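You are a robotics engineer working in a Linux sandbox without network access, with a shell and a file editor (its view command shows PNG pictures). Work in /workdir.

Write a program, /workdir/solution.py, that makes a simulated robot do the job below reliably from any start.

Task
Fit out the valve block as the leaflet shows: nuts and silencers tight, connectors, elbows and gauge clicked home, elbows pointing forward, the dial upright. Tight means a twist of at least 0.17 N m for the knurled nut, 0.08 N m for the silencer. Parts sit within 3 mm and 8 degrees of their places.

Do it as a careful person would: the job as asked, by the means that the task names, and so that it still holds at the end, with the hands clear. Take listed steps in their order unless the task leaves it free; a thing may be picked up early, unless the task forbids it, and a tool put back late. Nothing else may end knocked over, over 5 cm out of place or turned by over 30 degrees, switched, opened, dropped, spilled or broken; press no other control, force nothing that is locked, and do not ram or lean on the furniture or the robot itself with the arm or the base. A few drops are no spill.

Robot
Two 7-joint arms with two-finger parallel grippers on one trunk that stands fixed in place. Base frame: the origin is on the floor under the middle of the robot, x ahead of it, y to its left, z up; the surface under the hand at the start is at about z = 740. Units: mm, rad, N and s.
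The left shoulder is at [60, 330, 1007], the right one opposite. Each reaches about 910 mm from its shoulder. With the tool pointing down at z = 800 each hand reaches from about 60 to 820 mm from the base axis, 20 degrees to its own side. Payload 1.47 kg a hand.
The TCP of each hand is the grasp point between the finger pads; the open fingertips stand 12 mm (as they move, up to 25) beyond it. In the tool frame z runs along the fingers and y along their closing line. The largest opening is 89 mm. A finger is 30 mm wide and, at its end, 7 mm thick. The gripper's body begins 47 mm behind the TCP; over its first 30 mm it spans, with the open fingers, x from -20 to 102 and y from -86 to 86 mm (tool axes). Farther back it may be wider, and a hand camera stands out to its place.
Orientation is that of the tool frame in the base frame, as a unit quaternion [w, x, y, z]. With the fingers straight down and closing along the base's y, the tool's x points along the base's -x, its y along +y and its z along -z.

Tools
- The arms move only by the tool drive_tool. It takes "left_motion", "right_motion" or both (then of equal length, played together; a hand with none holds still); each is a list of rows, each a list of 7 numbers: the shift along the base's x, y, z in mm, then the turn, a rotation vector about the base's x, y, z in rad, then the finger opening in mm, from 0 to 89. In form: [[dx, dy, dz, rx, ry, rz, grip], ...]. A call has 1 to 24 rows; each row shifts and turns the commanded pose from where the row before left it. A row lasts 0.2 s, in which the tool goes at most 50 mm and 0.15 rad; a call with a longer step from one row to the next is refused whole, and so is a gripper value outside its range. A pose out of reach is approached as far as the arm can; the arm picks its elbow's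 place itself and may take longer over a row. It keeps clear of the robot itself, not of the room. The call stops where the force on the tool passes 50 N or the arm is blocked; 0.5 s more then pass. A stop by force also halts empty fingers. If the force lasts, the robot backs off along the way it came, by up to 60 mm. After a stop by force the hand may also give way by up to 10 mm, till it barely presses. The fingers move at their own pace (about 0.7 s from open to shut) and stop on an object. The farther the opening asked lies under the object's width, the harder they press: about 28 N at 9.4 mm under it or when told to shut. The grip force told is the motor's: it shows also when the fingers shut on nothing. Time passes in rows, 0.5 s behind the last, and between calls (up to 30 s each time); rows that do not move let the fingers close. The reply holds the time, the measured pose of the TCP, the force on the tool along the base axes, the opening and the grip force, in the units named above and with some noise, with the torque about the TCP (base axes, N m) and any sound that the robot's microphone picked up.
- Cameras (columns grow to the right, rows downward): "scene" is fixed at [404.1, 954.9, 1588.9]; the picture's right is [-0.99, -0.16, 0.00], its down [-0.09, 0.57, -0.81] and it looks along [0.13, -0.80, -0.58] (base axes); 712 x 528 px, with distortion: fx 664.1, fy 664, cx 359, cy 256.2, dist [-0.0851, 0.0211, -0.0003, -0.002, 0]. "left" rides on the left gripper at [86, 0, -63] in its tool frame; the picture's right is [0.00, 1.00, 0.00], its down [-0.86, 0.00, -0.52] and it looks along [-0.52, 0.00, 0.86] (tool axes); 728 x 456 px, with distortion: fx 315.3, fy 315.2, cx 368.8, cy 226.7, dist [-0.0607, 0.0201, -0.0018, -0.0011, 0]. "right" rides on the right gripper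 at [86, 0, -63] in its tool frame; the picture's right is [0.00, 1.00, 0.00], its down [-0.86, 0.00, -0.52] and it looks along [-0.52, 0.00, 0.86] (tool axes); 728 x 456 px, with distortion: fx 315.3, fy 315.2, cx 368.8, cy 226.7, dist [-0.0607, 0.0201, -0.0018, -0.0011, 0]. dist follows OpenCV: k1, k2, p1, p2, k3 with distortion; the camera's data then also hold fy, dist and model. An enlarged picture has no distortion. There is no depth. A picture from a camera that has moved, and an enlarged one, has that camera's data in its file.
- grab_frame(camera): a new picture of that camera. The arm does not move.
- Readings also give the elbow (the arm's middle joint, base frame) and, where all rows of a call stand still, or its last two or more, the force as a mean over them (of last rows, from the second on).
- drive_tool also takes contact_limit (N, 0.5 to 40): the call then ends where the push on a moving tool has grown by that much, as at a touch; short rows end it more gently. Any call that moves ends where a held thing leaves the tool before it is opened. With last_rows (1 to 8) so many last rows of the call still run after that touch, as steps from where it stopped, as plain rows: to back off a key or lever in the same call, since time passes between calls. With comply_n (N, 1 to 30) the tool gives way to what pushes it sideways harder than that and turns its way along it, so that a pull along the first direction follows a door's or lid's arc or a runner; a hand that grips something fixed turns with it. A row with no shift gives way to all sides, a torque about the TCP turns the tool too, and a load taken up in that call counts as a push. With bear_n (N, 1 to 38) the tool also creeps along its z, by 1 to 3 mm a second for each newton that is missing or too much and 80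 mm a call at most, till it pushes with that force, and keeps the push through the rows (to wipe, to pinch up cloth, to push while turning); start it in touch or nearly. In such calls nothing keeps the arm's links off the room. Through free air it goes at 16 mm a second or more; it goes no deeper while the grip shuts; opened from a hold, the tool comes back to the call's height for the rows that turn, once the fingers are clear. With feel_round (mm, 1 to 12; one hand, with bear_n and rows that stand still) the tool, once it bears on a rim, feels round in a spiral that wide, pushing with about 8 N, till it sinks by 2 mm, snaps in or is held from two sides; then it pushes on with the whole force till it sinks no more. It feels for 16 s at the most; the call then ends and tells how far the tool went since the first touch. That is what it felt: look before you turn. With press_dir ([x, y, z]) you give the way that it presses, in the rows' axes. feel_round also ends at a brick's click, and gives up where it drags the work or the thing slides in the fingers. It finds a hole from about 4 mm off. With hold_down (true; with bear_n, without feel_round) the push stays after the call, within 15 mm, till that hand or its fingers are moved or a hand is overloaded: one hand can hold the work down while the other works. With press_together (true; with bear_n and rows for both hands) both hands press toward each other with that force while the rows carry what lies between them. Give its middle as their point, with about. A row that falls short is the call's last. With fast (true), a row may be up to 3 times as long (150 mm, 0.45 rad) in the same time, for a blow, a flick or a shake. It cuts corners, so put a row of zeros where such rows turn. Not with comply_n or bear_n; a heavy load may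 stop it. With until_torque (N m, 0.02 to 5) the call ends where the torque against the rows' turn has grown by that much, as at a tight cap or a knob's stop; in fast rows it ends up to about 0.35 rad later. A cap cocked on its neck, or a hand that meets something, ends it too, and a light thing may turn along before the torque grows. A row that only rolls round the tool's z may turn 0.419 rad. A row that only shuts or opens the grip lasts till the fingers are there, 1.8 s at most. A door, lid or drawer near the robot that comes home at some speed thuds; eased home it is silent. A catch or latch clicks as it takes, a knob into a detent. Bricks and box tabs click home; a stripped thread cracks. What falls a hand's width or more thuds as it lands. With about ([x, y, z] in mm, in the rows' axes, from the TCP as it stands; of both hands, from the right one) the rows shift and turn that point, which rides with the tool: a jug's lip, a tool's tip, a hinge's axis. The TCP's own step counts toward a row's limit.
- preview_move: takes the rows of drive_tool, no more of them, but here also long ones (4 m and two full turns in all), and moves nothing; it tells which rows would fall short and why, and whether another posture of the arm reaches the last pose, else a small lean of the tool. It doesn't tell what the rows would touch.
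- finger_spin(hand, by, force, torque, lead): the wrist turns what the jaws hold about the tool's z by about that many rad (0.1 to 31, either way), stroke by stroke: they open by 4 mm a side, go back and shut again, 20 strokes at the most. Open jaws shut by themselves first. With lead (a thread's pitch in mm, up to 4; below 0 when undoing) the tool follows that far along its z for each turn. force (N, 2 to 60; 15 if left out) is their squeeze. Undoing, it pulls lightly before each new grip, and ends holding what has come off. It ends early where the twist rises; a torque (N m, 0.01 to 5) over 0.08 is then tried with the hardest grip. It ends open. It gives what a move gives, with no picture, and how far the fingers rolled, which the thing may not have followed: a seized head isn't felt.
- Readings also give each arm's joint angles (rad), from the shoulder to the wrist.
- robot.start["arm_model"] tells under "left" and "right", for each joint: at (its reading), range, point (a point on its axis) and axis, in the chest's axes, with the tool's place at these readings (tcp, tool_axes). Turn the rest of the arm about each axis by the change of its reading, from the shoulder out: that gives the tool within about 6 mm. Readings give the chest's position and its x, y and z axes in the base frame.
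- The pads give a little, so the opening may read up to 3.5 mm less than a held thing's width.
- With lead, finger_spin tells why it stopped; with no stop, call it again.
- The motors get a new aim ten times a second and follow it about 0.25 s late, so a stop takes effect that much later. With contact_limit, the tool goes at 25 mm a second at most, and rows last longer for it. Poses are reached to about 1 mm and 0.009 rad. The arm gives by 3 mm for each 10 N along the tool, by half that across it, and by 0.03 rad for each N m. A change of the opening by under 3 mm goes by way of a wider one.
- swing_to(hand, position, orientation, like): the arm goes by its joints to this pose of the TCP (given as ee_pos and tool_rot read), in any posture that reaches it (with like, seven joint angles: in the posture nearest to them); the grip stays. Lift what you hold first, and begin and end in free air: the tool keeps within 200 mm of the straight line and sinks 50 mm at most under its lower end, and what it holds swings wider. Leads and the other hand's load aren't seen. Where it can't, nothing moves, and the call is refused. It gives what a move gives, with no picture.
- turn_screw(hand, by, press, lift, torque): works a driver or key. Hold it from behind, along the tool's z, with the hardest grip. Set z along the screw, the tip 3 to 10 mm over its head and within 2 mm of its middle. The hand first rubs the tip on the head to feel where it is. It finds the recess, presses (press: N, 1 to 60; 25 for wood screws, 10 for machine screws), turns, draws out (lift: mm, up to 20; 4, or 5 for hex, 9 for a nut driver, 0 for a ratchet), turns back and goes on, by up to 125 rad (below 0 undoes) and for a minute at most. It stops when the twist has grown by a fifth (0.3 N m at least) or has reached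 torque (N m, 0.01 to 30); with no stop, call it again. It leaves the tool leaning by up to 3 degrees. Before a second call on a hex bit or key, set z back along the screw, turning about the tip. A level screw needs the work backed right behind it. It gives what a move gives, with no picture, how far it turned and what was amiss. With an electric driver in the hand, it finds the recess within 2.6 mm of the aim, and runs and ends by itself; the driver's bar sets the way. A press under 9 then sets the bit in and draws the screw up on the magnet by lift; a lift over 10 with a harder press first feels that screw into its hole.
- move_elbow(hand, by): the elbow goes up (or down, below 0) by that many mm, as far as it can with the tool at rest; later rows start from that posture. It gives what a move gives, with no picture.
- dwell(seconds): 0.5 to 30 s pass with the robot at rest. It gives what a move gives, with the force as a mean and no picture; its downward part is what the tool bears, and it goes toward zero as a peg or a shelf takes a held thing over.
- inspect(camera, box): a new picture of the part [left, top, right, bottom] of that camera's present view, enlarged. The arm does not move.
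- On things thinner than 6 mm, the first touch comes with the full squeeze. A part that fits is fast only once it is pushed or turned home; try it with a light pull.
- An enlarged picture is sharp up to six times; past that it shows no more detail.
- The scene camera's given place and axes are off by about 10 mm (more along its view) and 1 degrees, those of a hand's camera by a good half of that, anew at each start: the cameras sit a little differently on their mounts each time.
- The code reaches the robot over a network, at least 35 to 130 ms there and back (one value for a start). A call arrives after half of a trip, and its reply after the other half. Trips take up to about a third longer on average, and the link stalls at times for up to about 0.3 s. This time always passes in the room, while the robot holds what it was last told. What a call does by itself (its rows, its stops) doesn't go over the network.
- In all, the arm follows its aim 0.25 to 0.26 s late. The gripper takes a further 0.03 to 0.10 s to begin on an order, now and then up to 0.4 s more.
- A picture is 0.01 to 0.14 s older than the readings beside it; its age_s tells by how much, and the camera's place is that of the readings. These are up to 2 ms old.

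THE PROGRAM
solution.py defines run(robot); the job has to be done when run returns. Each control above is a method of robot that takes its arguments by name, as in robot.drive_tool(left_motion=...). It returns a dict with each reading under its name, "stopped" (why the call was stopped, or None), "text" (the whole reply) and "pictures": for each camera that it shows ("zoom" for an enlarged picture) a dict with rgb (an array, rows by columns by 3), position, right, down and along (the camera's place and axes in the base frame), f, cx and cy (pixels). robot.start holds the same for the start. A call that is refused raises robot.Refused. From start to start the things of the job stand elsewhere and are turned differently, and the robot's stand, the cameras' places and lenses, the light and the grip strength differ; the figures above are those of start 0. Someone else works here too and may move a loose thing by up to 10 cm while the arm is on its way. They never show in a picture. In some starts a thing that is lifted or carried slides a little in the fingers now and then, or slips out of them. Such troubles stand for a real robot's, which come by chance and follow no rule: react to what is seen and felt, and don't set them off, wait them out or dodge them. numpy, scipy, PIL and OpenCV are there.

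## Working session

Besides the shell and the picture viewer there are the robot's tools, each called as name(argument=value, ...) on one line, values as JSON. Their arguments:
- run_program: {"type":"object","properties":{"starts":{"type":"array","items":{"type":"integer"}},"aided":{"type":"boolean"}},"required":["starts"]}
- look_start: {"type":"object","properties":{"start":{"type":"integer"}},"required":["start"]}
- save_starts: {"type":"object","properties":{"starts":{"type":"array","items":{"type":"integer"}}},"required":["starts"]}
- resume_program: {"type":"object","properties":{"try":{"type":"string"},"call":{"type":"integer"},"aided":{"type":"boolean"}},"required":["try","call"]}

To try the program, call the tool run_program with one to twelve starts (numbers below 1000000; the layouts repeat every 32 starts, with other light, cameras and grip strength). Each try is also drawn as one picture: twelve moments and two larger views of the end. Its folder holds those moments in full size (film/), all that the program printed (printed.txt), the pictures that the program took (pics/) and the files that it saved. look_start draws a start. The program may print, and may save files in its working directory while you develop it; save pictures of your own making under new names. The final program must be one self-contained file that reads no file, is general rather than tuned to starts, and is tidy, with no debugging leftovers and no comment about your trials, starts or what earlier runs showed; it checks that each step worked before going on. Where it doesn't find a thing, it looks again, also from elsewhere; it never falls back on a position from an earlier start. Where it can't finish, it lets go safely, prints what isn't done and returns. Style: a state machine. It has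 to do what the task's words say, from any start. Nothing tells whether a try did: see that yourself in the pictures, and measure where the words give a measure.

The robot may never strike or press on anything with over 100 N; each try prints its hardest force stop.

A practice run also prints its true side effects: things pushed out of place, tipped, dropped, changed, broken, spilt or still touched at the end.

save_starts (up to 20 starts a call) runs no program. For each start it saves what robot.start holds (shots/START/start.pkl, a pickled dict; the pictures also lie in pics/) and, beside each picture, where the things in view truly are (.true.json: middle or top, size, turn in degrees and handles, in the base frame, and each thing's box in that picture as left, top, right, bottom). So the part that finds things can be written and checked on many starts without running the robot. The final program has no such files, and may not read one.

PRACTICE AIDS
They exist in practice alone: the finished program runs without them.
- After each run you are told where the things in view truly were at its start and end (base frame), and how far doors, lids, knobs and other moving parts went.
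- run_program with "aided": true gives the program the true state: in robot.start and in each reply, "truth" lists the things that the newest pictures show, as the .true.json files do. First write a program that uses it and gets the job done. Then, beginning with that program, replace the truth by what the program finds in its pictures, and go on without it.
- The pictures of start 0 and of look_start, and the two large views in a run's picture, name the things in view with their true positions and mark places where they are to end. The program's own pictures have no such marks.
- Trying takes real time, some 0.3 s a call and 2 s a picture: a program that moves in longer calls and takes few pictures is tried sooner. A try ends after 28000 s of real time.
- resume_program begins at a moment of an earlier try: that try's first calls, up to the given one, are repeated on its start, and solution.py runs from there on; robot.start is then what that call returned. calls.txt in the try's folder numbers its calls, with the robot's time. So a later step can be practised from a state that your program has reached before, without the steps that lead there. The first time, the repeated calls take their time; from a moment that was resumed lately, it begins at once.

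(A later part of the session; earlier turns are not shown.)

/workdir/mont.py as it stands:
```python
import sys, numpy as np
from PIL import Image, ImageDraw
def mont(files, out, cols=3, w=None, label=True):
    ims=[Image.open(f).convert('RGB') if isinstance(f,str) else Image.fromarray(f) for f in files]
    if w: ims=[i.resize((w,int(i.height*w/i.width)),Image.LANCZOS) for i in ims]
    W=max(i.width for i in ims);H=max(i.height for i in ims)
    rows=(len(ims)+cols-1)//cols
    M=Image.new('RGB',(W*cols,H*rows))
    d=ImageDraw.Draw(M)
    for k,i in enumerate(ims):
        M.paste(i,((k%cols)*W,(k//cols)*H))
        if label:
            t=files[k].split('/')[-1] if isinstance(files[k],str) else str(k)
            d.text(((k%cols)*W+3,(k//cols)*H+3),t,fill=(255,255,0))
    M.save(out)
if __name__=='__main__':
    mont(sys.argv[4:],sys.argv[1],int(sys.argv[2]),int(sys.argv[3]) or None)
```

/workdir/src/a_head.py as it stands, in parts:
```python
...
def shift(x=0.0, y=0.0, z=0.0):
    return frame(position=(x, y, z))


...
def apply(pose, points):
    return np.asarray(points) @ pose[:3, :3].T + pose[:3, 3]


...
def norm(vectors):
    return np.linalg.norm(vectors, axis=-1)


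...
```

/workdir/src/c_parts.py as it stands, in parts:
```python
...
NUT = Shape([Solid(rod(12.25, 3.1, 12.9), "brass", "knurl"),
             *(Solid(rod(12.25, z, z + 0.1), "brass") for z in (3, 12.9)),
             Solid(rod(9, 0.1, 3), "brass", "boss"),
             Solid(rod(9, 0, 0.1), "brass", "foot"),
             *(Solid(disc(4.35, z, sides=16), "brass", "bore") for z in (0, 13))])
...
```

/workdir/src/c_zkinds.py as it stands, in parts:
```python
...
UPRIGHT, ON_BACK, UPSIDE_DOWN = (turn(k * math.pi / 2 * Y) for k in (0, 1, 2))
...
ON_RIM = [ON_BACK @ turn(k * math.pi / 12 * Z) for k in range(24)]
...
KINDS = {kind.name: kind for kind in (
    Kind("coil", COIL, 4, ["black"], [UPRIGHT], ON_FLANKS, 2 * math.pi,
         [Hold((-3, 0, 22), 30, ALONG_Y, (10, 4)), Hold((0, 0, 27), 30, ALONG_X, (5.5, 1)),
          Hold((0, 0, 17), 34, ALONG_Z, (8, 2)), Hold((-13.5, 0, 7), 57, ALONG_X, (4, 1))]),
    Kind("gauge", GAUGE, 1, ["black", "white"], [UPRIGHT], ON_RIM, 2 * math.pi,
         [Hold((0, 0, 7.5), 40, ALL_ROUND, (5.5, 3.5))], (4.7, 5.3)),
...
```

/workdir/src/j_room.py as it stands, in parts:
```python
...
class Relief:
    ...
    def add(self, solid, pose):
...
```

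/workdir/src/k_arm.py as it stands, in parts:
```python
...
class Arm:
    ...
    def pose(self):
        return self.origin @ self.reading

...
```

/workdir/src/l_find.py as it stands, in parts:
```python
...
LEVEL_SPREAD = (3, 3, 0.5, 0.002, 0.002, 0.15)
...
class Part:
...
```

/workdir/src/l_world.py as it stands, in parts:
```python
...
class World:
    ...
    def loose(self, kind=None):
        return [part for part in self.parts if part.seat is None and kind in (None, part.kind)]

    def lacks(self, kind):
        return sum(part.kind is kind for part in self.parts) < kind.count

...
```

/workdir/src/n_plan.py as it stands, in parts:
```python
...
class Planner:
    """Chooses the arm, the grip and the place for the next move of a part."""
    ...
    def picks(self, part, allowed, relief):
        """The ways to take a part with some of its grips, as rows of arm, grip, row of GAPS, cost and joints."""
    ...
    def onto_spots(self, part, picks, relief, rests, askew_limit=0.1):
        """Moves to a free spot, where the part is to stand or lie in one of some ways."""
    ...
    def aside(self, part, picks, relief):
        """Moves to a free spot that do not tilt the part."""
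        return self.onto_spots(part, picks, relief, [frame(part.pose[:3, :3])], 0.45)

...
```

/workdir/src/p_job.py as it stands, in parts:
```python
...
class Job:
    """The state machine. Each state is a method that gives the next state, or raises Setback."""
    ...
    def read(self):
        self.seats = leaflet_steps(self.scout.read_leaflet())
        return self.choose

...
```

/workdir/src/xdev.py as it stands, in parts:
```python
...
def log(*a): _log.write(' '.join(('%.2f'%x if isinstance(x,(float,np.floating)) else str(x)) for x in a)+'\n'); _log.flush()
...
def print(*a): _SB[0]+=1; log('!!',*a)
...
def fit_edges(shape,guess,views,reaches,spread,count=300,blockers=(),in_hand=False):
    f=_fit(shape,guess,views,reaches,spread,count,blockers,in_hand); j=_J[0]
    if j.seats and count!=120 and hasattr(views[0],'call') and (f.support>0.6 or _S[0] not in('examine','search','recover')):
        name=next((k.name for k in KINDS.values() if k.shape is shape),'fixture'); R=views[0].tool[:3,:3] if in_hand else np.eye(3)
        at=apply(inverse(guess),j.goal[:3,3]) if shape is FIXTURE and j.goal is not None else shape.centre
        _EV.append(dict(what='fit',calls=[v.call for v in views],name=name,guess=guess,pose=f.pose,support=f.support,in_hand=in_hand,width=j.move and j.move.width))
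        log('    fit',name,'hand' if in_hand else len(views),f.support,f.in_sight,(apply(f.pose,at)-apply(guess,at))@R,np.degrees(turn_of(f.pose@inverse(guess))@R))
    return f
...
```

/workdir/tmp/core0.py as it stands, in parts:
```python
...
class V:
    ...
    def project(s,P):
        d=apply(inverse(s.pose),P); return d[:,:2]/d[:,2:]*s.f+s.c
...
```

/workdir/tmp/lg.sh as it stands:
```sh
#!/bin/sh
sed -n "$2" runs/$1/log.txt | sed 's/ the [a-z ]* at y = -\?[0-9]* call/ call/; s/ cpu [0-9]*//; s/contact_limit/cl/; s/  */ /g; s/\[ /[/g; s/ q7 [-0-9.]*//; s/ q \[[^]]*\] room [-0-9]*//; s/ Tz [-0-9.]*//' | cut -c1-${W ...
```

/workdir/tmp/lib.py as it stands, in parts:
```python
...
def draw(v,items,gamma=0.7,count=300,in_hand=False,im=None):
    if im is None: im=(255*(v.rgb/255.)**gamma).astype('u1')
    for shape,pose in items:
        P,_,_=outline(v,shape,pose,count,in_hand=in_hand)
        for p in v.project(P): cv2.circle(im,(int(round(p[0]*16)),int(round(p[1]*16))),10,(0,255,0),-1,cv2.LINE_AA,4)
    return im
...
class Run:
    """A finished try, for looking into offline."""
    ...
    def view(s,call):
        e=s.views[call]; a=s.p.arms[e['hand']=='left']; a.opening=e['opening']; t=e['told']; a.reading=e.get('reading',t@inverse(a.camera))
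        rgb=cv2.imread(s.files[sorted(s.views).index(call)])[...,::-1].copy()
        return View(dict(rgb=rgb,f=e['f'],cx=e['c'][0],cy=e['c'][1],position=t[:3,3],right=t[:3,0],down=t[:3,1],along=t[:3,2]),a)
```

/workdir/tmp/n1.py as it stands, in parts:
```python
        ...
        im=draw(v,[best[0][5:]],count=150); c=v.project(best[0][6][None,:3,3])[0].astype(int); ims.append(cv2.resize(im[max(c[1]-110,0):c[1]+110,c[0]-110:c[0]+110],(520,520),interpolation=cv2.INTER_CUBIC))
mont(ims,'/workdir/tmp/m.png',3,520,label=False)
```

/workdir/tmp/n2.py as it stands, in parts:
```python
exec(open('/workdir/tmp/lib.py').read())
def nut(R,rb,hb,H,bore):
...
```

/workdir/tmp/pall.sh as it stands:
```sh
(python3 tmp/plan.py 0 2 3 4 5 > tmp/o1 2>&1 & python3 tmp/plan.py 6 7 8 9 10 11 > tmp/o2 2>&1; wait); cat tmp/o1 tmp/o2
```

```bash
cd /workdir; sed -n '522,532p' runs/026_start42/calls.txt | cut -c1-200; cat src/xdev.py; cat build.sh; ./build.sh; sh tmp/pall.sh
```

```text
522 1383.5 s swing_to
523 1383.6 s inspect
524 1386.2 s swing_to
525 1386.2 s inspect
526 1390.3 s swing_to
527 1390.4 s inspect
528 1394.1 s swing_to
529 1394.2 s inspect
530 1407.2 s drive_tool
531 1409.8 s swing_to
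532 1411.4 s swing_to


# ---- dev tail
import pickle,time,traceback,os
np.set_printoptions(suppress=True,precision=2,linewidth=200)
_log=open('log.txt','w'); _print=print; _J=[]; _S=['']; _N=[0,0]; _EV=[]; _T0=time.time(); _LIMIT=5400; _MAXC=2200
def log(*a): _log.write(' '.join(('%.2f'%x if isinstance(x,(float,np.floating)) else str(x)) for x in a)+'\n'); _log.flush()
_SB=[0]; _MAXSB=22
def print(*a): _SB[0]+=1; log('!!',*a)
class Spy:
    def __init__(s,r): s.r=r; s.start=r.start; s.Refused=r.Refused
    def __getattr__(s,name):
        def f(**kw):
            _N[0]+=1
            if _N[0]>_MAXC or _SB[0]>_MAXSB or time.time()-_T0>_LIMIT: raise RuntimeError('dev limit')
            try: r=getattr(s.r,name)(**kw)
            except s.r.Refused as e: log('   REFUSED',name,e,np.round(kw.get('like',0),2)); raise
            _N[1]=r.get('t',_N[1])
            if name=='inspect': return r
            h=kw.get('hand') or ('left' if 'left_motion' in kw else 'right'); j=_J[0]; a=j.pilot.arms[h=='left']
            w,x,y,z=r[h+'_tool_rot']; T=a.origin@frame(Rotation.from_quat([x,y,z,w]).as_matrix(),r[h+'_ee_pos'])
            L=[l for l in r['text'].split('\n') if l and not l.startswith(('left_','right_','chest','t:','right joints','left joints','stopped'))]
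            opts={k:v for k,v in kw.items() if k in('contact_limit','bear_n','feel_round','by','until_torque','torque')}
            rel='' if j.held is None or j.goal is None else 'rel %s'%((T@j.held)[:3,3]-j.goal[:3,3])
            log('   ',_N[0],name[:5],h[0],opts or '','t%.0f'%r['t'],T[:3,3].round(1),rel,'F',np.array(r[h+'_contact_force']),'Tz',r[h+'_ft_torque'][2],'w',r[h+'_width'],'q',np.round(r[h+'_joint angles'],1),'room %.0f'%j.pilot.arm_room(a,np.array([r[h+'_joint angles']]))[0],'STOP '+re.sub(r'stopped in | \(.* hand\)|the force on the tool changed.*','',r['stopped']) if r['stopped'] else '','| '+' / '.join(L) if L else '')
            return r
        return f
def _wrap(name):
    f=getattr(Job,name)
    def g(s):
        log('#',name,s.seat,'call',_N[0],'cpu %.0f'%time.process_time())
        _S[0]=name; r=f(s)
        if name=='read':
            log('parts',[(p.kind.name,p.heart.round().tolist(),round(float(p.merit),2)) for p in s.world.parts]); log('colours',[q.kind.name for q in s.seats[14:18]])
        if name=='examine' and r==s.approach:
            m=s.move; l=[np.degrees(math.acos(np.clip(-(P@m.tool)[2,2],-1,1))) for P in (s.part.pose,m.goal)]
            log('  part',s.part.heart,'tilt %.0f'%np.degrees(math.acos(min(1,s.part.pose[2,2]))),s.part.level,s.part.agreement,s.part.support,'move',m.arm.hand,m.purpose,m.width,m.gaps,'lean',np.round(l),'tool',m.tool[:3,3],'goal',m.goal[:3,3])
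        if name in('read','choose','finish','recover'):
            pickle.dump(dict(ev=_EV,start={k:v for k,v in s.pilot.arms[0].robot.start.items() if k!='pictures'},base=s.pilot.arms[0].base,drifts=[(inverse(a.base)@a.origin)[:3,3] for a in s.pilot.arms],mounts=[a.mount for a in s.pilot.arms],tints=[a.tint for a in s.pilot.arms],leaflet=s.world.leaflet,trays=s.world.trays),open('ev.pkl','wb'))
        return r
    setattr(Job,name,g)
for _n in STATES: _wrap(_n)
_pic=Arm.picture
def _picture(s,t,span):
    v=_pic(s,t,span); v.call=_N[0]; j=_J[0]
    _EV.append(dict(what='view',call=v.call,hand=s.hand,told=v.told,reading=v.reading,f=v.focal,c=v.middle,opening=v.opening,parts=[(p.kind.name,p.pose,p.level,bool(p.seat)) for p in j.world.parts],seat=str(j.seat)))
    log('    pic',v.call,s.hand[0],'eye',v.eye.round(),'at',np.round(t)); return v
Arm.picture=_picture
_fit=fit_edges
def fit_edges(shape,guess,views,reaches,spread,count=300,blockers=(),in_hand=False):
    f=_fit(shape,guess,views,reaches,spread,count,blockers,in_hand); j=_J[0]
    if j.seats and count!=120 and hasattr(views[0],'call') and (f.support>0.6 or _S[0] not in('examine','search','recover')):
        name=next((k.name for k in KINDS.values() if k.shape is shape),'fixture'); R=views[0].tool[:3,:3] if in_hand else np.eye(3)
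        at=apply(inverse(guess),j.goal[:3,3]) if shape is FIXTURE and j.goal is not None else shape.centre
        _EV.append(dict(what='fit',calls=[v.call for v in views],name=name,guess=guess,pose=f.pose,support=f.support,in_hand=in_hand,width=j.move and j.move.width))
        log('    fit',name,'hand' if in_hand else len(views),f.support,f.in_sight,(apply(f.pose,at)-apply(guess,at))@R,np.degrees(turn_of(f.pose@inverse(guess))@R))
    return f
def run(robot):
    j=Job.__new__(Job); _J.append(j); j.__init__(Spy(robot))
    try: j.run()
    except Exception: log(traceback.format_exc()); _print(traceback.format_exc()[-600:])
    _print('t %.0f cpu %.0f calls %d'%(_N[1],time.process_time(),_N[0]),'effort',{str(k)[4:].replace(' at y = ',''):v for k,v in j.effort.items() if v>2},'left',[str(q)[4:] for q in j.seats if not q.part])
#!/bin/sh
cd /workdir
cat src/[a-w]_*.py > solution.py
if [ "$1" != final ]; then
  echo "STATES='$(grep -oP '^    def \K\w+(?=\(self\):)' src/p_job.py | grep -vxE 'run|arm|load|height|check_hold|let_go' | tr '\n' ' ')'.split()" >> solution.py
  cat src/xdev.py >> solution.py
  [ -n "$1" ] && echo "$1" >> solution.py
fi
python -c "import solution" && wc -l solution.py
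2675 solution.py
0 32 25s  s:Lh15/15Rf s:LhRf c:LgRf c:Rf c:Rf c:Rg15/15Rf n:Rf n:Rf n:Rg15/15Rf n:Rg15/15Rf c:Rf[4] c:Rg15/15Rf c:Rf c:Rg30/30Rf b:Rh45/45Rf r:Lh45/45Rf b:Lg(w6)19/0Rh45/45Rf r:Rh45/45Rf g:Rf
2 27 17s  s:Rf s:Rh15/15Rf c:Lf c:Lf c:Rf c:Rf n:Rf n:Rf n:Lf n:Rf c:Rf c:Rf c:Rf c:Rf b:Lh45/45Lf r:Lg(w34.7)Lh45/45Lf b:Rh45/45Rf r:Rd(w0)29/29[0][80.  0.]Rg30/30Lh45/45Rf g:Lf
3 33 22s  s:Lf s:Rf c:LgRf c:LgRf c:Rg15/15Rf c:Rf n:Rf n:Rf n:Rg15/15Rf n:Rf c:Rg15/15Rf c:Rf c:Rf c:Rg15/15Rf b:Lh45/45Lf r:RgLh45/45Rf b:Rp(w0)[0]Rg(w34.7)13/13Rg(w34.7)13/15Rh45/45Rf r:Rf2/0 g:Rh15/15Rf
4 31 19s  s:Rf s:Rf c:LgRf c:LgRf c:Rf c:Rf n:Rf n:Rf n:Rf n:Rf c:Rf c:Rf c:Rg15/15Rf c:Rg15/15Rf b:Rg(w34.7)Rh45/45Rf r:Rg(w34.7)15/15[4]Rh45/45Rf b:Rg[4]Rh45/45Rf r:RgRh45/45Rf g:Rf
5 33 23s  s:Lf s:LhRf c:Lf c:Lf c:Rf c:Rf n:Rf n:Rf n:Rg30/30Rf n:Rg30/30Rf c:Rf c:Lf c:Rf c:Rg30/30Rf b:Rp(w0)14/14[0]RgRh45/45Lf r:Lg(w34.7)Rh45/45Lf b:RgRh45/45Lf r:LgLh45/45Rf g:Rh15/15Rf
6 27 21s  s:Rf s:Rf c:Lf c:Lf c:Rf c:Rf n:Rf n:Rf n:Rf n:Rg15/15Rf c:Rf c:Rf c:Rf c:Rg15/15Rf b:Lh30/60Lf r:Lh45/45Rf b:Rg(w34.7)Rh45/45Rf r:RgRh45/45Rf g:Lf52/0
7 31 18s  s:Rf s:Rf c:Rf c:Rf c:Rf c:Rf n:Rf n:Rf n:Rf n:Rg15/15Rf c:Rf c:Rf c:Rg15/15Rf c:Rg15/15Rf b:Rg(w6)Rg(w6)30/60Rh45/45Rf r:Rg15/15Rh45/45Rf b:Rg(w34.7)Rh45/45Rf r:Rg16/30Rh45/45Rf g:Rf
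8 24 11s  s:Lf s:Rf c:Rf c:Rf c:Rf[4] c:Rf n:Rf n:Rf n:Rf n:Rf c:Rf c:Rf c:Rf c:Rg15/15Rf b:Rh45/45Rf r:Lh45/45Rf b:Lh45/45Rf r:Rh45/45Rf g:Rf
9 27 17s  s:Lf s:Rf c:Lf c:Lf c:Rf c:Rf n:Rf n:Rf n:Rf n:Rf c:Rf c:Rf c:Rf c:Rg30/30Rf b:Lg(w34.7)17/0Rh45/45Rf r:Lh45/45[4]Lf b:Lh45/45Lf r:Lg(w6)30/60Lh45/45Rf g:Rh15/15Rf
10 33 23s  s:Lf51/0 s:Rf c:Lg15/15Lf c:Lf c:Rf c:Lg15/15Rf n:Rf n:Rf n:Rf n:Rg15/15Rf c:Rg15/15Rf c:Rf c:Rf c:Rg15/15Rf b:Rd(w0)14/14[0][55.  0.]Lg(w34.7)[4]Lh45/45Lf r:Lg(w34.7)Rh45/45Lf b:Lh45/45Rf r:Rg(w34.7)Lh45/45Rf g:Rh15/15Rf
11 26 16s  s:Lf s:Rf c:Lf c:Lf c:Lf c:Rf n:Rf n:Rf n:Rf n:Rg30/30Rf c:Rf c:Rf c:Rf c:Rf b:Rg(w34.7)Rh45/45Rf r:Lh45/45Lf b:Rg(w6)Rh45/45Lf r:Rh45/45Rf g:Rf
```

```bash
cd /workdir; cat > tmp/only.py <<'E'
_read=Job.read
def _only(s):
    r=_read(s)
    for q in s.seats[:ONLY[0]]:
        s.world.parts=[p for p in s.world.parts if not (p.kind is q.kind and norm((p.pose-q.pose)[:3,3])<12)]
        if not s.world.lacks(q.kind): s.world.parts.remove(min(s.world.loose(q.kind),key=lambda p:p.merit))
        q.part=Part(q.kind,q.pose.copy(),seat=q); s.world.parts.append(q.part)
    s.seats=s.seats[:ONLY[1]]
    return r
Job.read=_only
E
./build.sh "$(cat tmp/only.py; echo 'ONLY=(9,10)')"
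```

```text
2686 solution.py
```

resume_program(try="026_start42", call=526)

```text
start 42: the program crashed; ended at 1355 s after 0 calls; force stops 1, the hardest at 50 N; side effects: none; picture: runs/027_start42/film.png
truly, at the start (base frame, mm): solenoid coil middle [424.0, 132.0, 757.0], turned -93.0 degrees; solenoid coil middle [731.0, 19.0, 757.0], turned 15.0 degrees; solenoid coil middle [778.0, 190.0, 757.0], turned -86.0 degrees; solenoid coil middle [563.0, 194.0, 761.0], turned 161.0 degrees; knurled nut middle [378.0, -191.0, 746.0], turned 59.0 degrees; coil connector middle [557.0, -442.0, 754.0], turned 53.0 degrees; blue elbow middle [644.0, 80.0, 748.0], turned -169.0 degrees; knurled nut middle [734.0, -143.0, 746.0], turned -73.0 degrees; coil connector middle [743.0, -292.0, 754.0], turned 104.0 degrees; red elbow middle [449.0, -399.0, 757.0], turned 163.0 degrees; knurled nut middle [404.0, -52.0, 746.0], turned 34.0 degrees; coil connector middle [695.0, -222.0, 754.0], turned 173.0 degrees; blue elbow middle [380.0, 58.0, 747.0], turned -179.0 degrees; knurled nut middle [642.0, -440.0, 746.0], turned 82.0 degrees; coil connector middle [736.0, -54.0, 754.0], turned 20.0 degrees; red elbow middle [529.0, -88.0, 747.0], turned -141.0 degrees
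truly, at the end (base frame, mm): solenoid coil middle [635.0, -63.0, 787.0], turned -90.0 degrees; solenoid coil middle [634.0, -117.0, 787.0], turned -89.0 degrees; solenoid coil middle [634.0, -9.0, 787.0], turned -90.0 degrees; solenoid coil middle [635.0, -171.0, 787.0], turned -89.0 degrees; knurled nut middle [593.0, -149.0, 776.0], turned 7.0 degrees; coil connector middle [557.0, -442.0, 754.0], turned 53.0 degrees; blue elbow middle [645.0, 81.0, 748.0], turned -169.0 degrees; knurled nut middle [648.0, -63.0, 810.0], turned -81.0 degrees; coil connector middle [743.0, -292.0, 754.0], turned 104.0 degrees; red elbow middle [449.0, -399.0, 757.0], turned 163.0 degrees; knurled nut middle [648.0, -9.0, 810.0], turned -14.0 degrees; coil connector middle [695.0, -222.0, 754.0], turned 173.0 degrees; blue elbow middle [380.0, 58.0, 747.0], turned -179.0 degrees; knurled nut middle [648.0, -198.0, 782.0], turned -179.0 degrees; coil connector middle [736.0, -54.0, 754.0], turned 20.0 degrees; red elbow middle [528.0, -79.0, 747.0], turned -142.0 degrees
Traceback (most recent call last):
  File "solution.py", line 2672, in run
    j=Job.__new__(Job); _J.append(j); j.__init__(Spy(robot))
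                                      ~~~~~~~~~~^^^^^^^^^^^^
  File "solution.py", line 2257, in __init__
    self.pilot = Pilot(robot, self.world)
                 ~~~~~^^^^^^^^^^^^^^^^^^^
  File "solution.py", line 1607, in __init__
    self.arms = [Arm(robot, "right"), Arm(robot, "left")]
                 ~~~^^^^^^^^^^^^^^^^
  File "solution.py", line 1098, in __init__
    self.lens, self.tint = robot.start["pictures"][hand], None
                           ~~~~~~~~~~~~~~~~~~~~~~~^^^^^^
KeyError: 'right'
```

```bash
cd /workdir; cat > tmp/flip.py <<'E'
_read=Job.read; _plan=Planner.plan; _done=set(); _tries=collections.Counter()
def _only(s):
    r=_read(s); s.seats=s.seats[2:4]+s.seats[6:8]; return r
Job.read=_only
def _flip(s,part,seat,failures):
    if part.kind.shape is NUT and seat.kind is part.kind and seat not in _done:
        _tries[seat]+=1
        if part.pose[2,2]<-0.9 or _tries[seat]>6: _done.add(seat); _J[0].effort[seat]=1; log('## turned over',part.pose[2,2])
        else:
            relief=s.world.relief(without=[part]); picks=s.picks(part,True,relief)
            m=next(s.onto_spots(part,picks,relief,ON_RIM if part.pose[2,2]>0.9 else [UPSIDE_DOWN]),None) or next(s.aside(part,picks,relief),None)
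            if m: return m
    return _plan(s,part,seat,failures)
Planner.plan=_flip
E
./build.sh "$(cat tmp/flip.py)"
```

```text
2689 solution.py
```

run_program(starts=[8,2,6])

```text
start 8: the program ran to its end; ended at 1004 s after 431 calls; force stops 0; side effects: none; picture: runs/028_start8/film.png
truly, at the start (base frame, mm): solenoid coil middle [540.0, -245.0, 757.0], turned 172.0 degrees; solenoid coil middle [492.0, 47.0, 761.0], turned 178.0 degrees; solenoid coil middle [544.0, 194.0, 757.0], turned 87.0 degrees; solenoid coil middle [705.0, -70.0, 757.0], turned 121.0 degrees; knurled nut middle [700.0, -285.0, 746.0], turned -58.0 degrees; coil connector middle [394.0, -480.0, 754.0], turned 63.0 degrees; blue elbow middle [396.0, -3.0, 747.0], turned 75.0 degrees; knurled nut middle [386.0, -368.0, 746.0], turned -124.0 degrees; coil connector middle [701.0, -334.0, 754.0], turned 114.0 degrees; red elbow middle [397.0, -85.0, 747.0], turned -166.0 degrees; knurled nut middle [622.0, -498.0, 750.0], turned -114.0 degrees; coil connector middle [537.0, -344.0, 754.0], turned 48.0 degrees; blue elbow middle [403.0, -294.0, 747.0], turned 178.0 degrees; knurled nut middle [548.0, -105.0, 746.0], turned 121.0 degrees; coil connector middle [490.0, -554.0, 754.0], turned -131.0 degrees; red elbow middle [578.0, 8.0, 752.0], turned -150.0 degrees
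truly, at the end (base frame, mm): solenoid coil middle [540.0, -245.0, 757.0], turned 172.0 degrees; solenoid coil middle [635.0, -163.0, 787.0], turned -89.0 degrees; solenoid coil middle [635.0, -109.0, 787.0], turned -90.0 degrees; solenoid coil middle [720.0, -159.0, 757.0], turned 127.0 degrees; knurled nut middle [648.0, -109.0, 810.0], turned -30.0 degrees; coil connector middle [394.0, -480.0, 754.0], turned 63.0 degrees; blue elbow middle [396.0, -3.0, 747.0], turned 75.0 degrees; knurled nut middle [648.0, -163.0, 810.0], turned 57.0 degrees; coil connector middle [701.0, -334.0, 754.0], turned 114.0 degrees; red elbow middle [397.0, -85.0, 747.0], turned -166.0 degrees; knurled nut middle [622.0, -498.0, 750.0], turned -114.0 degrees; coil connector middle [537.0, -344.0, 754.0], turned 48.0 degrees; blue elbow middle [403.0, -294.0, 747.0], turned 178.0 degrees; knurled nut middle [460.0, -222.0, 766.0], turned -119.0 degrees; coil connector middle [490.0, -554.0, 754.0], turned -131.0 degrees; red elbow middle [578.0, 8.0, 752.0], turned -147.0 degrees
t 1004 cpu 70 calls 431 effort {} left []

start 2: the program ran to its end; ended at 1422 s after 671 calls; force stops 0; side effects: none; picture: runs/028_start2/film.png
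truly, at the start (base frame, mm): solenoid coil middle [451.0, 294.0, 757.0], turned -52.0 degrees; solenoid coil middle [575.0, 15.0, 757.0], turned 61.0 degrees; solenoid coil middle [681.0, 168.0, 757.0], turned 9.0 degrees; solenoid coil middle [250.0, 138.0, 757.0], turned -65.0 degrees; knurled nut middle [595.0, -290.0, 746.0], turned -83.0 degrees; coil connector middle [571.0, -332.0, 754.0], turned 82.0 degrees; blue elbow middle [243.0, -100.0, 747.0], turned 54.0 degrees; knurled nut middle [397.0, -74.0, 746.0], turned -56.0 degrees; coil connector middle [485.0, -363.0, 758.0], turned -96.0 degrees; red elbow middle [560.0, -87.0, 747.0], turned -22.0 degrees; knurled nut middle [386.0, -142.0, 746.0], turned 108.0 degrees; coil connector middle [353.0, -339.0, 758.0], turned -23.0 degrees; blue elbow middle [386.0, 150.0, 751.0], turned -61.0 degrees; knurled nut middle [242.0, -190.0, 746.0], turned 125.0 degrees; coil connector middle [543.0, -151.0, 754.0], turned 85.0 degrees; red elbow middle [402.0, -456.0, 750.0], turned 76.0 degrees
truly, at the end (base frame, mm): solenoid coil middle [484.0, -9.0, 787.0], turned -90.0 degrees; solenoid coil middle [575.0, 15.0, 757.0], turned 61.0 degrees; solenoid coil middle [484.0, -63.0, 787.0], turned -91.0 degrees; solenoid coil middle [250.0, 138.0, 757.0], turned -65.0 degrees; knurled nut middle [595.0, -290.0, 746.0], turned -83.0 degrees; coil connector middle [571.0, -332.0, 754.0], turned 82.0 degrees; blue elbow middle [243.0, -100.0, 747.0], turned 54.0 degrees; knurled nut middle [498.0, -9.0, 810.0], turned -177.0 degrees; coil connector middle [485.0, -363.0, 758.0], turned -96.0 degrees; red elbow middle [560.0, -87.0, 747.0], turned -22.0 degrees; knurled nut middle [320.0, -113.0, 766.0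], turned 74.0 degrees; coil connector middle [353.0, -339.0, 758.0], turned -23.0 degrees; blue elbow middle [386.0, 150.0, 751.0], turned -61.0 degrees; knurled nut middle [242.0, -190.0, 746.0], turned 125.0 degrees; coil connector middle [543.0, -151.0, 754.0], turned 85.0 degrees; red elbow middle [402.0, -456.0, 750.0], turned 76.0 degrees
t 1422 cpu 97 calls 671 effort {'nut27': 24} left ['nut at y = 27']

start 6: the program ran to its end; ended at 991 s after 437 calls; force stops 0; side effects: none; picture: runs/028_start6/film.png
truly, at the start (base frame, mm): solenoid coil middle [522.0, 258.0, 757.0], turned 28.0 degrees; solenoid coil middle [471.0, 168.0, 761.0], turned 86.0 degrees; solenoid coil middle [375.0, 225.0, 757.0], turned 154.0 degrees; solenoid coil middle [429.0, -122.0, 757.0], turned 35.0 degrees; knurled nut middle [598.0, -136.0, 746.0], turned -18.0 degrees; coil connector middle [600.0, -269.0, 754.0], turned 105.0 degrees; blue elbow middle [620.0, -35.0, 747.0], turned -12.0 degrees; knurled nut middle [303.0, -413.0, 746.0], turned 21.0 degrees; coil connector middle [321.0, -309.0, 754.0], turned 92.0 degrees; red elbow middle [302.0, -151.0, 747.0], turned -101.0 degrees; knurled nut middle [551.0, -503.0, 746.0], turned 80.0 degrees; coil connector middle [287.0, -350.0, 754.0], turned 102.0 degrees; blue elbow middle [550.0, 149.0, 751.0], turned 66.0 degrees; knurled nut middle [638.0, -403.0, 746.0], turned 88.0 degrees; coil connector middle [439.0, -298.0, 754.0], turned 16.0 degrees; red elbow middle [295.0, -249.0, 747.0], turned -28.0 degrees
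truly, at the end (base frame, mm): solenoid coil middle [534.0, -59.0, 787.0], turned -90.0 degrees; solenoid coil middle [471.0, 168.0, 761.0], turned 86.0 degrees; solenoid coil middle [535.0, -112.0, 787.0], turned -90.0 degrees; solenoid coil middle [429.0, -122.0, 757.0], turned 35.0 degrees; knurled nut middle [548.0, -59.0, 810.0], turned -31.0 degrees; coil connector middle [600.0, -269.0, 754.0], turned 105.0 degrees; blue elbow middle [620.0, -35.0, 747.0], turned -12.0 degrees; knurled nut middle [548.0, -113.0, 810.0], turned -70.0 degrees; coil connector middle [321.0, -309.0, 754.0], turned 92.0 degrees; red elbow middle [302.0, -151.0, 747.0], turned -101.0 degrees; knurled nut middle [551.0, -503.0, 746.0], turned 80.0 degrees; coil connector middle [287.0, -350.0, 754.0], turned 102.0 degrees; blue elbow middle [550.0, 149.0, 751.0], turned 66.0 degrees; knurled nut middle [358.0, -170.0, 766.0], turned 52.0 degrees; coil connector middle [439.0, -298.0, 754.0], turned 16.0 degrees; red elbow middle [295.0, -249.0, 747.0], turned -28.0 degrees
t 991 cpu 74 calls 437 effort {} left []
```

```bash
cd /workdir; for s in 8 6 2; do echo == $s; W=175 tmp/lg.sh 028_start$s '1,$p' | sed -n '/^ part.*24.50/,$p' | grep "^ part\|^!!\|^##" | head -40; done
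```

```text
== 8
 part [-71.64 85.2 -22.7 ] tilt 0 True 0.58 1.00 move left ground 24.50 (4.0, 6.0) lean [45. 45.] tool [-9.83 0. 31.97] goal [-153.6 15.71 9.68]
 part [-144.5 25.36 2.8 ] tilt 93 False 0.53 0.64 move left ground 24.50 (6.0, 6.0) lean [42. 45.] tool [16.33 -4.37 -8.9 ] goal [-149.99 -22.03 10.61]
 part [-148.39 -20.66 -2.75] tilt 0 True 0.84 0.99 move right ground 24.50 (6.0, 6.0) lean [60. 30.] tool [-13.6 7.85 28.61] goal [-149.97 14.75 4.67]
 part [-148.71 24.45 3.46] tilt 90 True 0.80 0.87 move right ground 24.50 (6.0, 6.0) lean [45. 45.] tool [-14.64 8.45 -8.9 ] goal [-149.98 -22.02 10.61]
 part [-151.6 -19.74 -2.9 ] tilt 0 True 0.88 0.77 move left ground 24.50 (6.0, 6.0) lean [60. 30.] tool [-0. -15.7 28.61] goal [-143.72 25.62 4.67]
!! the nut at y = 81: the fingers did not close on the part as they should
 part [80.34 -94.58 -22.74] tilt 0 True 0.75 0.96 move right ground 24.50 (2.5, 6.0) lean [30. 60.] tool [-5.39 -5.39 31.2 ] goal [-149.98 59.75 9.12]
## turned over 0.00
 part [-147.13 68.41 2.25] tilt 90 True 0.61 0.92 move right ground 24.50 (6.0, 6.0) lean [30. 60.] tool [-18.2 0. 24.28] goal [-149.97 112.01 -7.54]
 part [-151.28 113.19 -0.89] tilt 0 True 0.78 0.92 move right fit 24.50 (6.0, 6.0) lean [0. 0.] tool [0. 0. 27.9] goal [28. 81. 34.]
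 part [-233.95 -177.8 -22.31] tilt 0 True 0.54 0.97 move left ground 24.50 (6.0, 6.0) lean [60. 30.] tool [4.06 -15.17 28.61] goal [-156.28 63.39 4.67]
 part [-148.73 68.5 3.8 ] tilt 89 False 0.64 0.95 move left ground 24.50 (6.0, 6.0) lean [46. 45.] tool [4.37 -16.33 -8.9 ] goal [-149.99 22.03 10.61]
!! the nut at y = 27: the part does not lie as it did
 part [-148.06 68.06 2.48] tilt 90 True 0.69 0.90 move left ground 24.50 (6.0, 6.0) lean [45. 45.] tool [11.95 -11.95 -8.9 ] goal [-150.01 22.03 10.61]
 part [-150.15 24. -2.87] tilt 0 True 0.84 0.75 move left ground 24.50 (6.0, 6.0) lean [60. 30.] tool [-13.6 7.85 28.61] goal [-146.4 73.29 4.67]
 part [-147.89 68.29 2.29] tilt 90 True 0.69 0.87 move left ground 24.50 (6.0, 6.0) lean [30. 60.] tool [12.87 -12.87 -8.28] goal [-150.01 22.03 8.46]
 part [-149.72 23.46 -2.87] tilt 0 True 0.83 0.79 move right ground 24.50 (6.0, 6.0) lean [60. 30.] tool [11.1 11.1 28.61] goal [-150.02 59.75 4.67]
## turned over 0.01
 part [-145.89 66.08 3.37] tilt 89 False 0.73 0.96 move right ground 24.50 (6.0, 6.0) lean [45. 45.] tool [-20.44 0. 21.37] goal [-150.03 21.99 -1.85]
 part [-148.35 21.21 -2.77] tilt 0 True 0.87 0.97 move right fit 24.50 (6.0, 6.0) lean [0. 0.] tool [0. 0. 27.9] goal [28. 27. 34.]
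== 6
 part [77.34 4.14 -23.18] tilt 0 True 0.71 0.93 move right ground 24.50 (6.0, 6.0) lean [0. 0.] tool [0. 0. 27.9] goal [-150.03 -22. -10. ]
 part [-149.97 -22.86 -2.26] tilt 0 True 0.92 0.95 move left ground 24.50 (6.0, 6.0) lean [60. 30.] tool [-7.85 13.6 28.61] goal [-146.4 73.29 4.67]
 part [-153.01 67.93 4.15] tilt 90 True 0.80 0.93 move left ground 24.50 (6.0, 6.0) lean [45. 45.] tool [-8.45 14.64 -8.9 ] goal [-149.99 -21.97 10.61]
 part [-149.57 -22.8 -2.89] tilt 0 True 0.71 0.79 move left ground 24.50 (6.0, 6.0) lean [60. 30.] tool [-11.1 -11.1 28.61] goal [-146.39 73.28 4.67]
 part [-151.95 68.3 2.25] tilt 90 True 0.51 0.91 move left ground 24.50 (6.0, 6.0) lean [30. 60.] tool [12.87 -12.87 -8.28] goal [-150.01 -21.97 8.46]
 part [-151.22 -21.83 -2.9 ] tilt 0 True 0.69 0.85 move left ground 24.50 (6.0, 6.0) lean [60. 30.] tool [-11.1 -11.1 28.61] goal [-146.39 73.28 4.67]
## turned over 0.01
 part [-148.33 66.09 3.24] tilt 89 False 0.83 0.97 move left ground 24.50 (6.0, 6.0) lean [44. 45.] tool [-8.45 -14.64 24.9 ] goal [-150.02 -22.02 -5.39]
 part [-151. -21.04 1.14] tilt 0 True 0.82 0.90 move right fit 24.50 (6.0, 6.0) lean [0. 0.] tool [0. 0. 27.9] goal [28. 81. 34.]
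 part [118.14 -263.15 -23.16] tilt 0 True 0.47 0.99 move right ground 24.50 (6.0, 6.0) lean [45. 45.] tool [8.51 -4.92 31.97] goal [-153.65 -28.26 9.68]
 part [-151.82 -18.26 1.45] tilt 88 False 0.67 0.63 move right ground 24.50 (6.0, 6.0) lean [2. 2.] tool [17.24 9.95 8. ] goal [-154.77 61.55 2.14]
 part [-149.06 67.01 1.53] tilt 88 True 0.80 0.87 move left ground 24.50 (6.0, 6.0) lean [47. 45.] tool [17.7 10.22 -5.37] goal [-150.03 -22.01 14.15]
!! the nut at y = 27: the left arm was stopped in row 16 (left hand): the held thing left the tool; the commanded pose is now the measured one
 part [-149.02 35.43 2.31] tilt 90 True 0.72 0.86 move left ground 24.50 (6.0, 6.0) lean [45. 45.] tool [-8.45 -14.64 -8.9 ] goal [-149.97 -21.99 10.61]
 part [-150.91 -21.68 -2.89] tilt 0 True 0.61 0.81 move left ground 24.50 (6.0, 6.0) lean [60. 30.] tool [-7.85 -13.6 28.61] goal [-146.38 73.28 4.67]
!! the nut at y = 27: the fingers did not close on the part as they should
 part [-216.18 -273.69 -22.25] tilt 0 True 0.57 0.93 move left ground 24.50 (6.0, 6.0) lean [45. 45.] tool [0. 9.83 31.97] goal [-146.38 73.28 9.68]
!! the nut at y = 27: the part is not where it was
## turned over 0.00
 part [-154.22 67.45 2.48] tilt 90 True 0.55 0.88 move left ground 24.50 (6.0, 6.0) lean [45. 45.] tool [-8.45 -14.64 24.9 ] goal [-149.97 112.01 -5.39]
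 part [-151.14 111.44 0.94] tilt 0 True 0.74 0.85 move right fit 24.50 (6.0, 6.0) lean [0. 0.] tool [0. 0. 27.9] goal [28. 27. 34.]
== 2
 part [-72.64 15.22 -23.05] tilt 0 True 0.76 0.98 move left ground 24.50 (6.0, 6.0) lean [60. 30.] tool [-11.1 11.1 28.61] goal [-156.29 25.6 4.67]
 part [-147.95 18.72 -2.73] tilt 0 True 0.79 0.70 move left ground 24.50 (6.0, 6.0) lean [60. 30.] tool [-15.17 -4.06 28.61] goal [-146.4 -15.71 4.67]
!! the nut at y = 81: the part does not lie as it did
 part [-147.6 17.79 0.11] tilt 29 False 0.80 0.71 move right ground 24.50 (6.0, 6.0) lean [2. 2.] tool [-8.62 4.98 25.24] goal [-152.01 -19.14 -5.65]
!! the nut at y = 81: the part does not lie as it did
 part [-149.51 18.3 3.32] tilt 90 False 0.80 0.94 move right ground 24.50 (6.0, 6.0) lean [30. 60.] tool [18.2 -0. -8.28] goal [-149.98 112.02 8.46]
 part [-149.46 111.56 -2.88] tilt 0 True 0.73 0.75 move right ground 24.50 (6.0, 6.0) lean [60. 30.] tool [-15.17 4.06 28.61] goal [-149.97 14.75 4.67]
 part [-155.36 18.66 -2.77] tilt 0 True 0.67 0.62 move left ground 24.50 (6.0, 6.0) lean [60. 30.] tool [13.6 -7.85 28.61] goal [-146.35 -15.74 4.67]
!! the nut at y = 81: the part does not lie as it did
## turned over -0.00
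 part [-155.8 22.28 2.25] tilt 90 True 0.62 0.68 move left ground 24.50 (6.0, 6.0) lean [30. 60.] tool [12.87 -12.87 24.28] goal [-149.97 -22.01 -7.54]
 part [-150.09 -23.91 -1.54] tilt 0 True 0.74 0.96 move right fit 24.50 (6.0, 6.0) lean [0. 0.] tool [0. 0. 27.9] goal [28. 81. 34.]
 part [-84.17 -52.78 -22.91] tilt 0 True 0.70 1.00 move right ground 24.50 (6.0, 6.0) lean [45. 45.] tool [4.92 8.51 31.97] goal [-142.75 21.99 9.68]
 part [-153.48 24.45 2.33] tilt 90 True 0.83 0.63 move left ground 24.50 (6.0, 6.0) lean [30. 60.] tool [-4.71 17.58 -8.28] goal [-150.01 -22.03 8.46]
 part [-148.32 -22.77 -2.73] tilt 0 True 0.89 0.97 move left ground 24.50 (6.0, 6.0) lean [60. 30.] tool [-15.17 -4.06 28.61] goal [-146.4 28.29 4.67]
 part [-152.87 21.23 1.68] tilt 88 False 0.48 1.00 move right ground 24.50 (6.0, 6.0) lean [47. 45.] tool [19.74 5.29 -5.37] goal [-149.99 -21.97 14.15]
 part [-151.78 -21.21 -2.85] tilt 0 True 0.68 0.79 move left ground 24.50 (6.0, 6.0) lean [60. 30.] tool [-13.6 -7.85 28.61] goal [-146.4 28.29 4.67]
 part [-150.62 23.11 1.33] tilt 89 False 0.67 0.86 move left ground 24.50 (6.0, 6.0) lean [46. 45.] tool [5.29 19.74 -5.37] goal [-149.98 67.02 14.15]
## turned over 1.00
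 part [-150.28 66.63 -2.89] tilt 0 True 0.85 0.83 move right fit 24.50 (6.0, 6.0) lean [0. 0.] tool [0. 0. 27.9] goal [28. 27. 34.]
!! the nut at y = 27: the thread does not take
!! the nut at y = 27: the thread does not take
!! the nut at y = 27: the thread does not take
 part [-150.57 21.61 -3.8 ] tilt 0 True 0.72 0.83 move right fit 24.50 (6.0, 6.0) lean [0. 0.] tool [0. 0. 27.9] goal [28. 27. 34.]
!! the nut at y = 27: the thread does not take
!! the nut at y = 27: the thread does not take
!! the nut at y = 27: the thread does not take
 part [-149.87 -22.29 -4.74] tilt 0 True 0.79 0.78 move right fit 24.50 (6.0, 6.0) lean [0. 0.] tool [0. 0. 29.9] goal [28. 27. 34.]
!! the nut at y = 27: the thread does not take
!! the nut at y = 27: the thread does not take
!! the nut at y = 27: the thread does not take
 part [-150.25 21.21 -6.26] tilt 0 True 0.77 0.84 move right fit 24.50 (6.0, 6.0) lean [0. 0.] tool [0. 0. 29.9] goal [28. 27. 34.]
!! the nut at y = 27: the thread does not take
!! the nut at y = 27: the thread does not take
!! the nut at y = 27: the thread does not take
 part [-149.67 -22.03 -6.02] tilt 0 True 0.78 0.78 move right fit 24.50 (6.0, 6.0) lean [0. 0.] tool [0. 0. 29.9] goal [28. 27. 34.]
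!! the nut at y = 27: the thread does not take
!! the nut at y = 27: the thread does not take
!! the nut at y = 27: the thread does not take
 part [-149.6 21.32 -5.9 ] tilt 0 True 0.79 0.79 move right fit 24.50 (6.0, 6.0) lean [0. 0.] tool [0. 0. 29.9] goal [28. 27. 34.]
```

```bash
cd /workdir; cat > tmp/n3.py <<'E'
exec(open('/workdir/tmp/lib.py').read())
kind=KINDS['nut']; ims=[]
for d in sys.argv[1:]:
  r=Run(d); L=open(r.d+'/log.txt').read().split('\n'); calls=[]
  for l in L:
    if l.startswith('# examine'): calls=[]
    if l.startswith('    pic'): calls.append(int(l.split()[1]))
    if l.startswith('  part') and ' 24.50' in l and ' tilt 0 ' in l:
        at=np.array(l.split('[')[1].split(']')[0].split(),float); vs=[r.view(c) for c in calls]; g=r.w.ground.at(at[None])[0]; out=[]
        for rs in (UPRIGHT,UPSIDE_DOWN):
            f=fit_edges(NUT,shift(*at[:2],g+13*(rs[2,2]<0))@rs,vs,(2,1.3,0.8,0.5),LEVEL_SPREAD,160,[]); out.append(f)
        print(d,calls,at,g,['%.2f %.1f'%(f.support,apply(f.pose,NUT.corners)[:,2].min()-g) for f in out])
        v=vs[0]; c=v.project(at[None])[0].astype(int); f=max(out,key=lambda f:f.support); im=draw(v,[(NUT,f.pose)],count=70); im=cv2.resize(im[max(c[1]-80,0):c[1]+80,c[0]-80:c[0]+80],(260,260),interpolation=cv2.INTER_CUBIC)
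        cv2.putText(im,'%d %.2f %.2f'%(calls[0],out[0].support,out[1].support),(5,20),0,0.6,(255,0,0),2); ims.append(im)
mont(ims[:36],'/workdir/tmp/m.png',6,260,label=False)
E
python3 tmp/n3.py 028_start2 028_start6 028_start8
```

```text
028_start2 [100] [-72.64  15.22 -23.05] -30.0 ['0.98 -0.0', '0.50 0.1']
028_start2 [120] [-147.95   18.72   -2.73] -10.0 ['0.67 -0.0', '0.45 -0.0']
028_start2 [160] [-149.46  111.56   -2.88] -10.0 ['0.77 -0.2', '0.89 -0.0']
028_start2 [180] [-155.36   18.66   -2.77] -10.0 ['0.57 -0.0', '0.49 -0.0']
028_start2 [214] [-150.09  -23.91   -1.54] -10.0 ['0.95 -0.0', '0.40 -0.1']
028_start2 [250] [-84.17 -52.78 -22.91] -30.0 ['1.00 -0.0', '0.50 0.1']
028_start2 [290] [-148.32  -22.77   -2.73] -10.0 ['0.95 -0.0', '0.41 0.0']
028_start2 [332] [-151.78  -21.21   -2.85] -10.0 ['0.84 -0.2', '0.91 -0.0']
028_start2 [374] [-150.28   66.63   -2.89] -10.0 ['0.86 -0.2', '0.91 -0.0']
028_start2 [420] [-150.57   21.61   -3.8 ] -10.0 ['0.84 -0.2', '0.95 0.0']
028_start2 [469] [-149.87  -22.29   -4.74] -10.0 ['0.75 -0.1', '0.88 0.0']
028_start2 [523] [-150.25   21.21   -6.26] -10.0 ['0.62 -0.0', '0.87 -0.0']
028_start2 [571] [-149.67  -22.03   -6.02] -10.0 ['0.60 -0.1', '0.88 -0.0']
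028_start2 [618] [-149.6    21.32   -5.9 ] -10.0 ['0.55 -0.1', '0.85 -0.0']
028_start6 [99] [ 77.34   4.14 -23.18] -30.0 ['0.94 -0.1', '0.55 0.1']
028_start6 [117] [-149.97  -22.86   -2.26] -10.0 ['0.98 -0.0', '0.40 -0.0']
028_start6 [154] [-149.57  -22.8    -2.89] -10.0 ['0.81 -0.2', '0.90 0.0']
028_start6 [193] [-151.22  -21.83   -2.9 ] -10.0 ['0.86 -0.2', '0.91 0.0']
028_start6 [230] [-151.    -21.04    1.14] -10.0 ['0.94 0.1', '0.31 -0.0']
028_start6 [265] [ 118.14 -263.15  -23.16] -30.0 ['0.99 -0.1', '0.60 0.1']
028_start6 [340] [-150.91  -21.68   -2.89] -10.0 ['0.79 -0.2', '0.89 0.0']
028_start6 [354] [-216.18 -273.69  -22.25] -30.0 ['0.93 0.0', '0.36 -0.0']
028_start6 [401] [-151.14  111.44    0.94] -10.0 ['0.96 0.0', '0.34 -0.1']
028_start8 [104] [-71.64  85.2  -22.7 ] -30.0 ['0.90 -0.1', '0.43 -0.0']
028_start8 [144] [-148.39  -20.66   -2.75] -10.0 ['0.99 -0.1', '0.59 0.1']
028_start8 [182] [-151.6   -19.74   -2.9 ] -10.0 ['0.77 -0.2', '0.89 -0.0']
028_start8 [196] [ 80.34 -94.58 -22.74] -30.0 ['0.96 -0.1', '0.55 0.0']
028_start8 [235] [-151.28  113.19   -0.89] -10.0 ['0.95 -0.1', '0.41 -0.0']
028_start8 [268] [-233.95 -177.8   -22.31] -30.0 ['0.99 -0.0', '0.50 0.0']
028_start8 [319] [-150.15   24.     -2.87] -10.0 ['0.76 -0.2', '0.90 -0.1']
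028_start8 [357] [-149.72   23.46   -2.87] -10.0 ['0.82 -0.2', '0.92 -0.1']
028_start8 [394] [-148.35   21.21   -2.77] -10.0 ['0.97 -0.1', '0.58 0.1']
```

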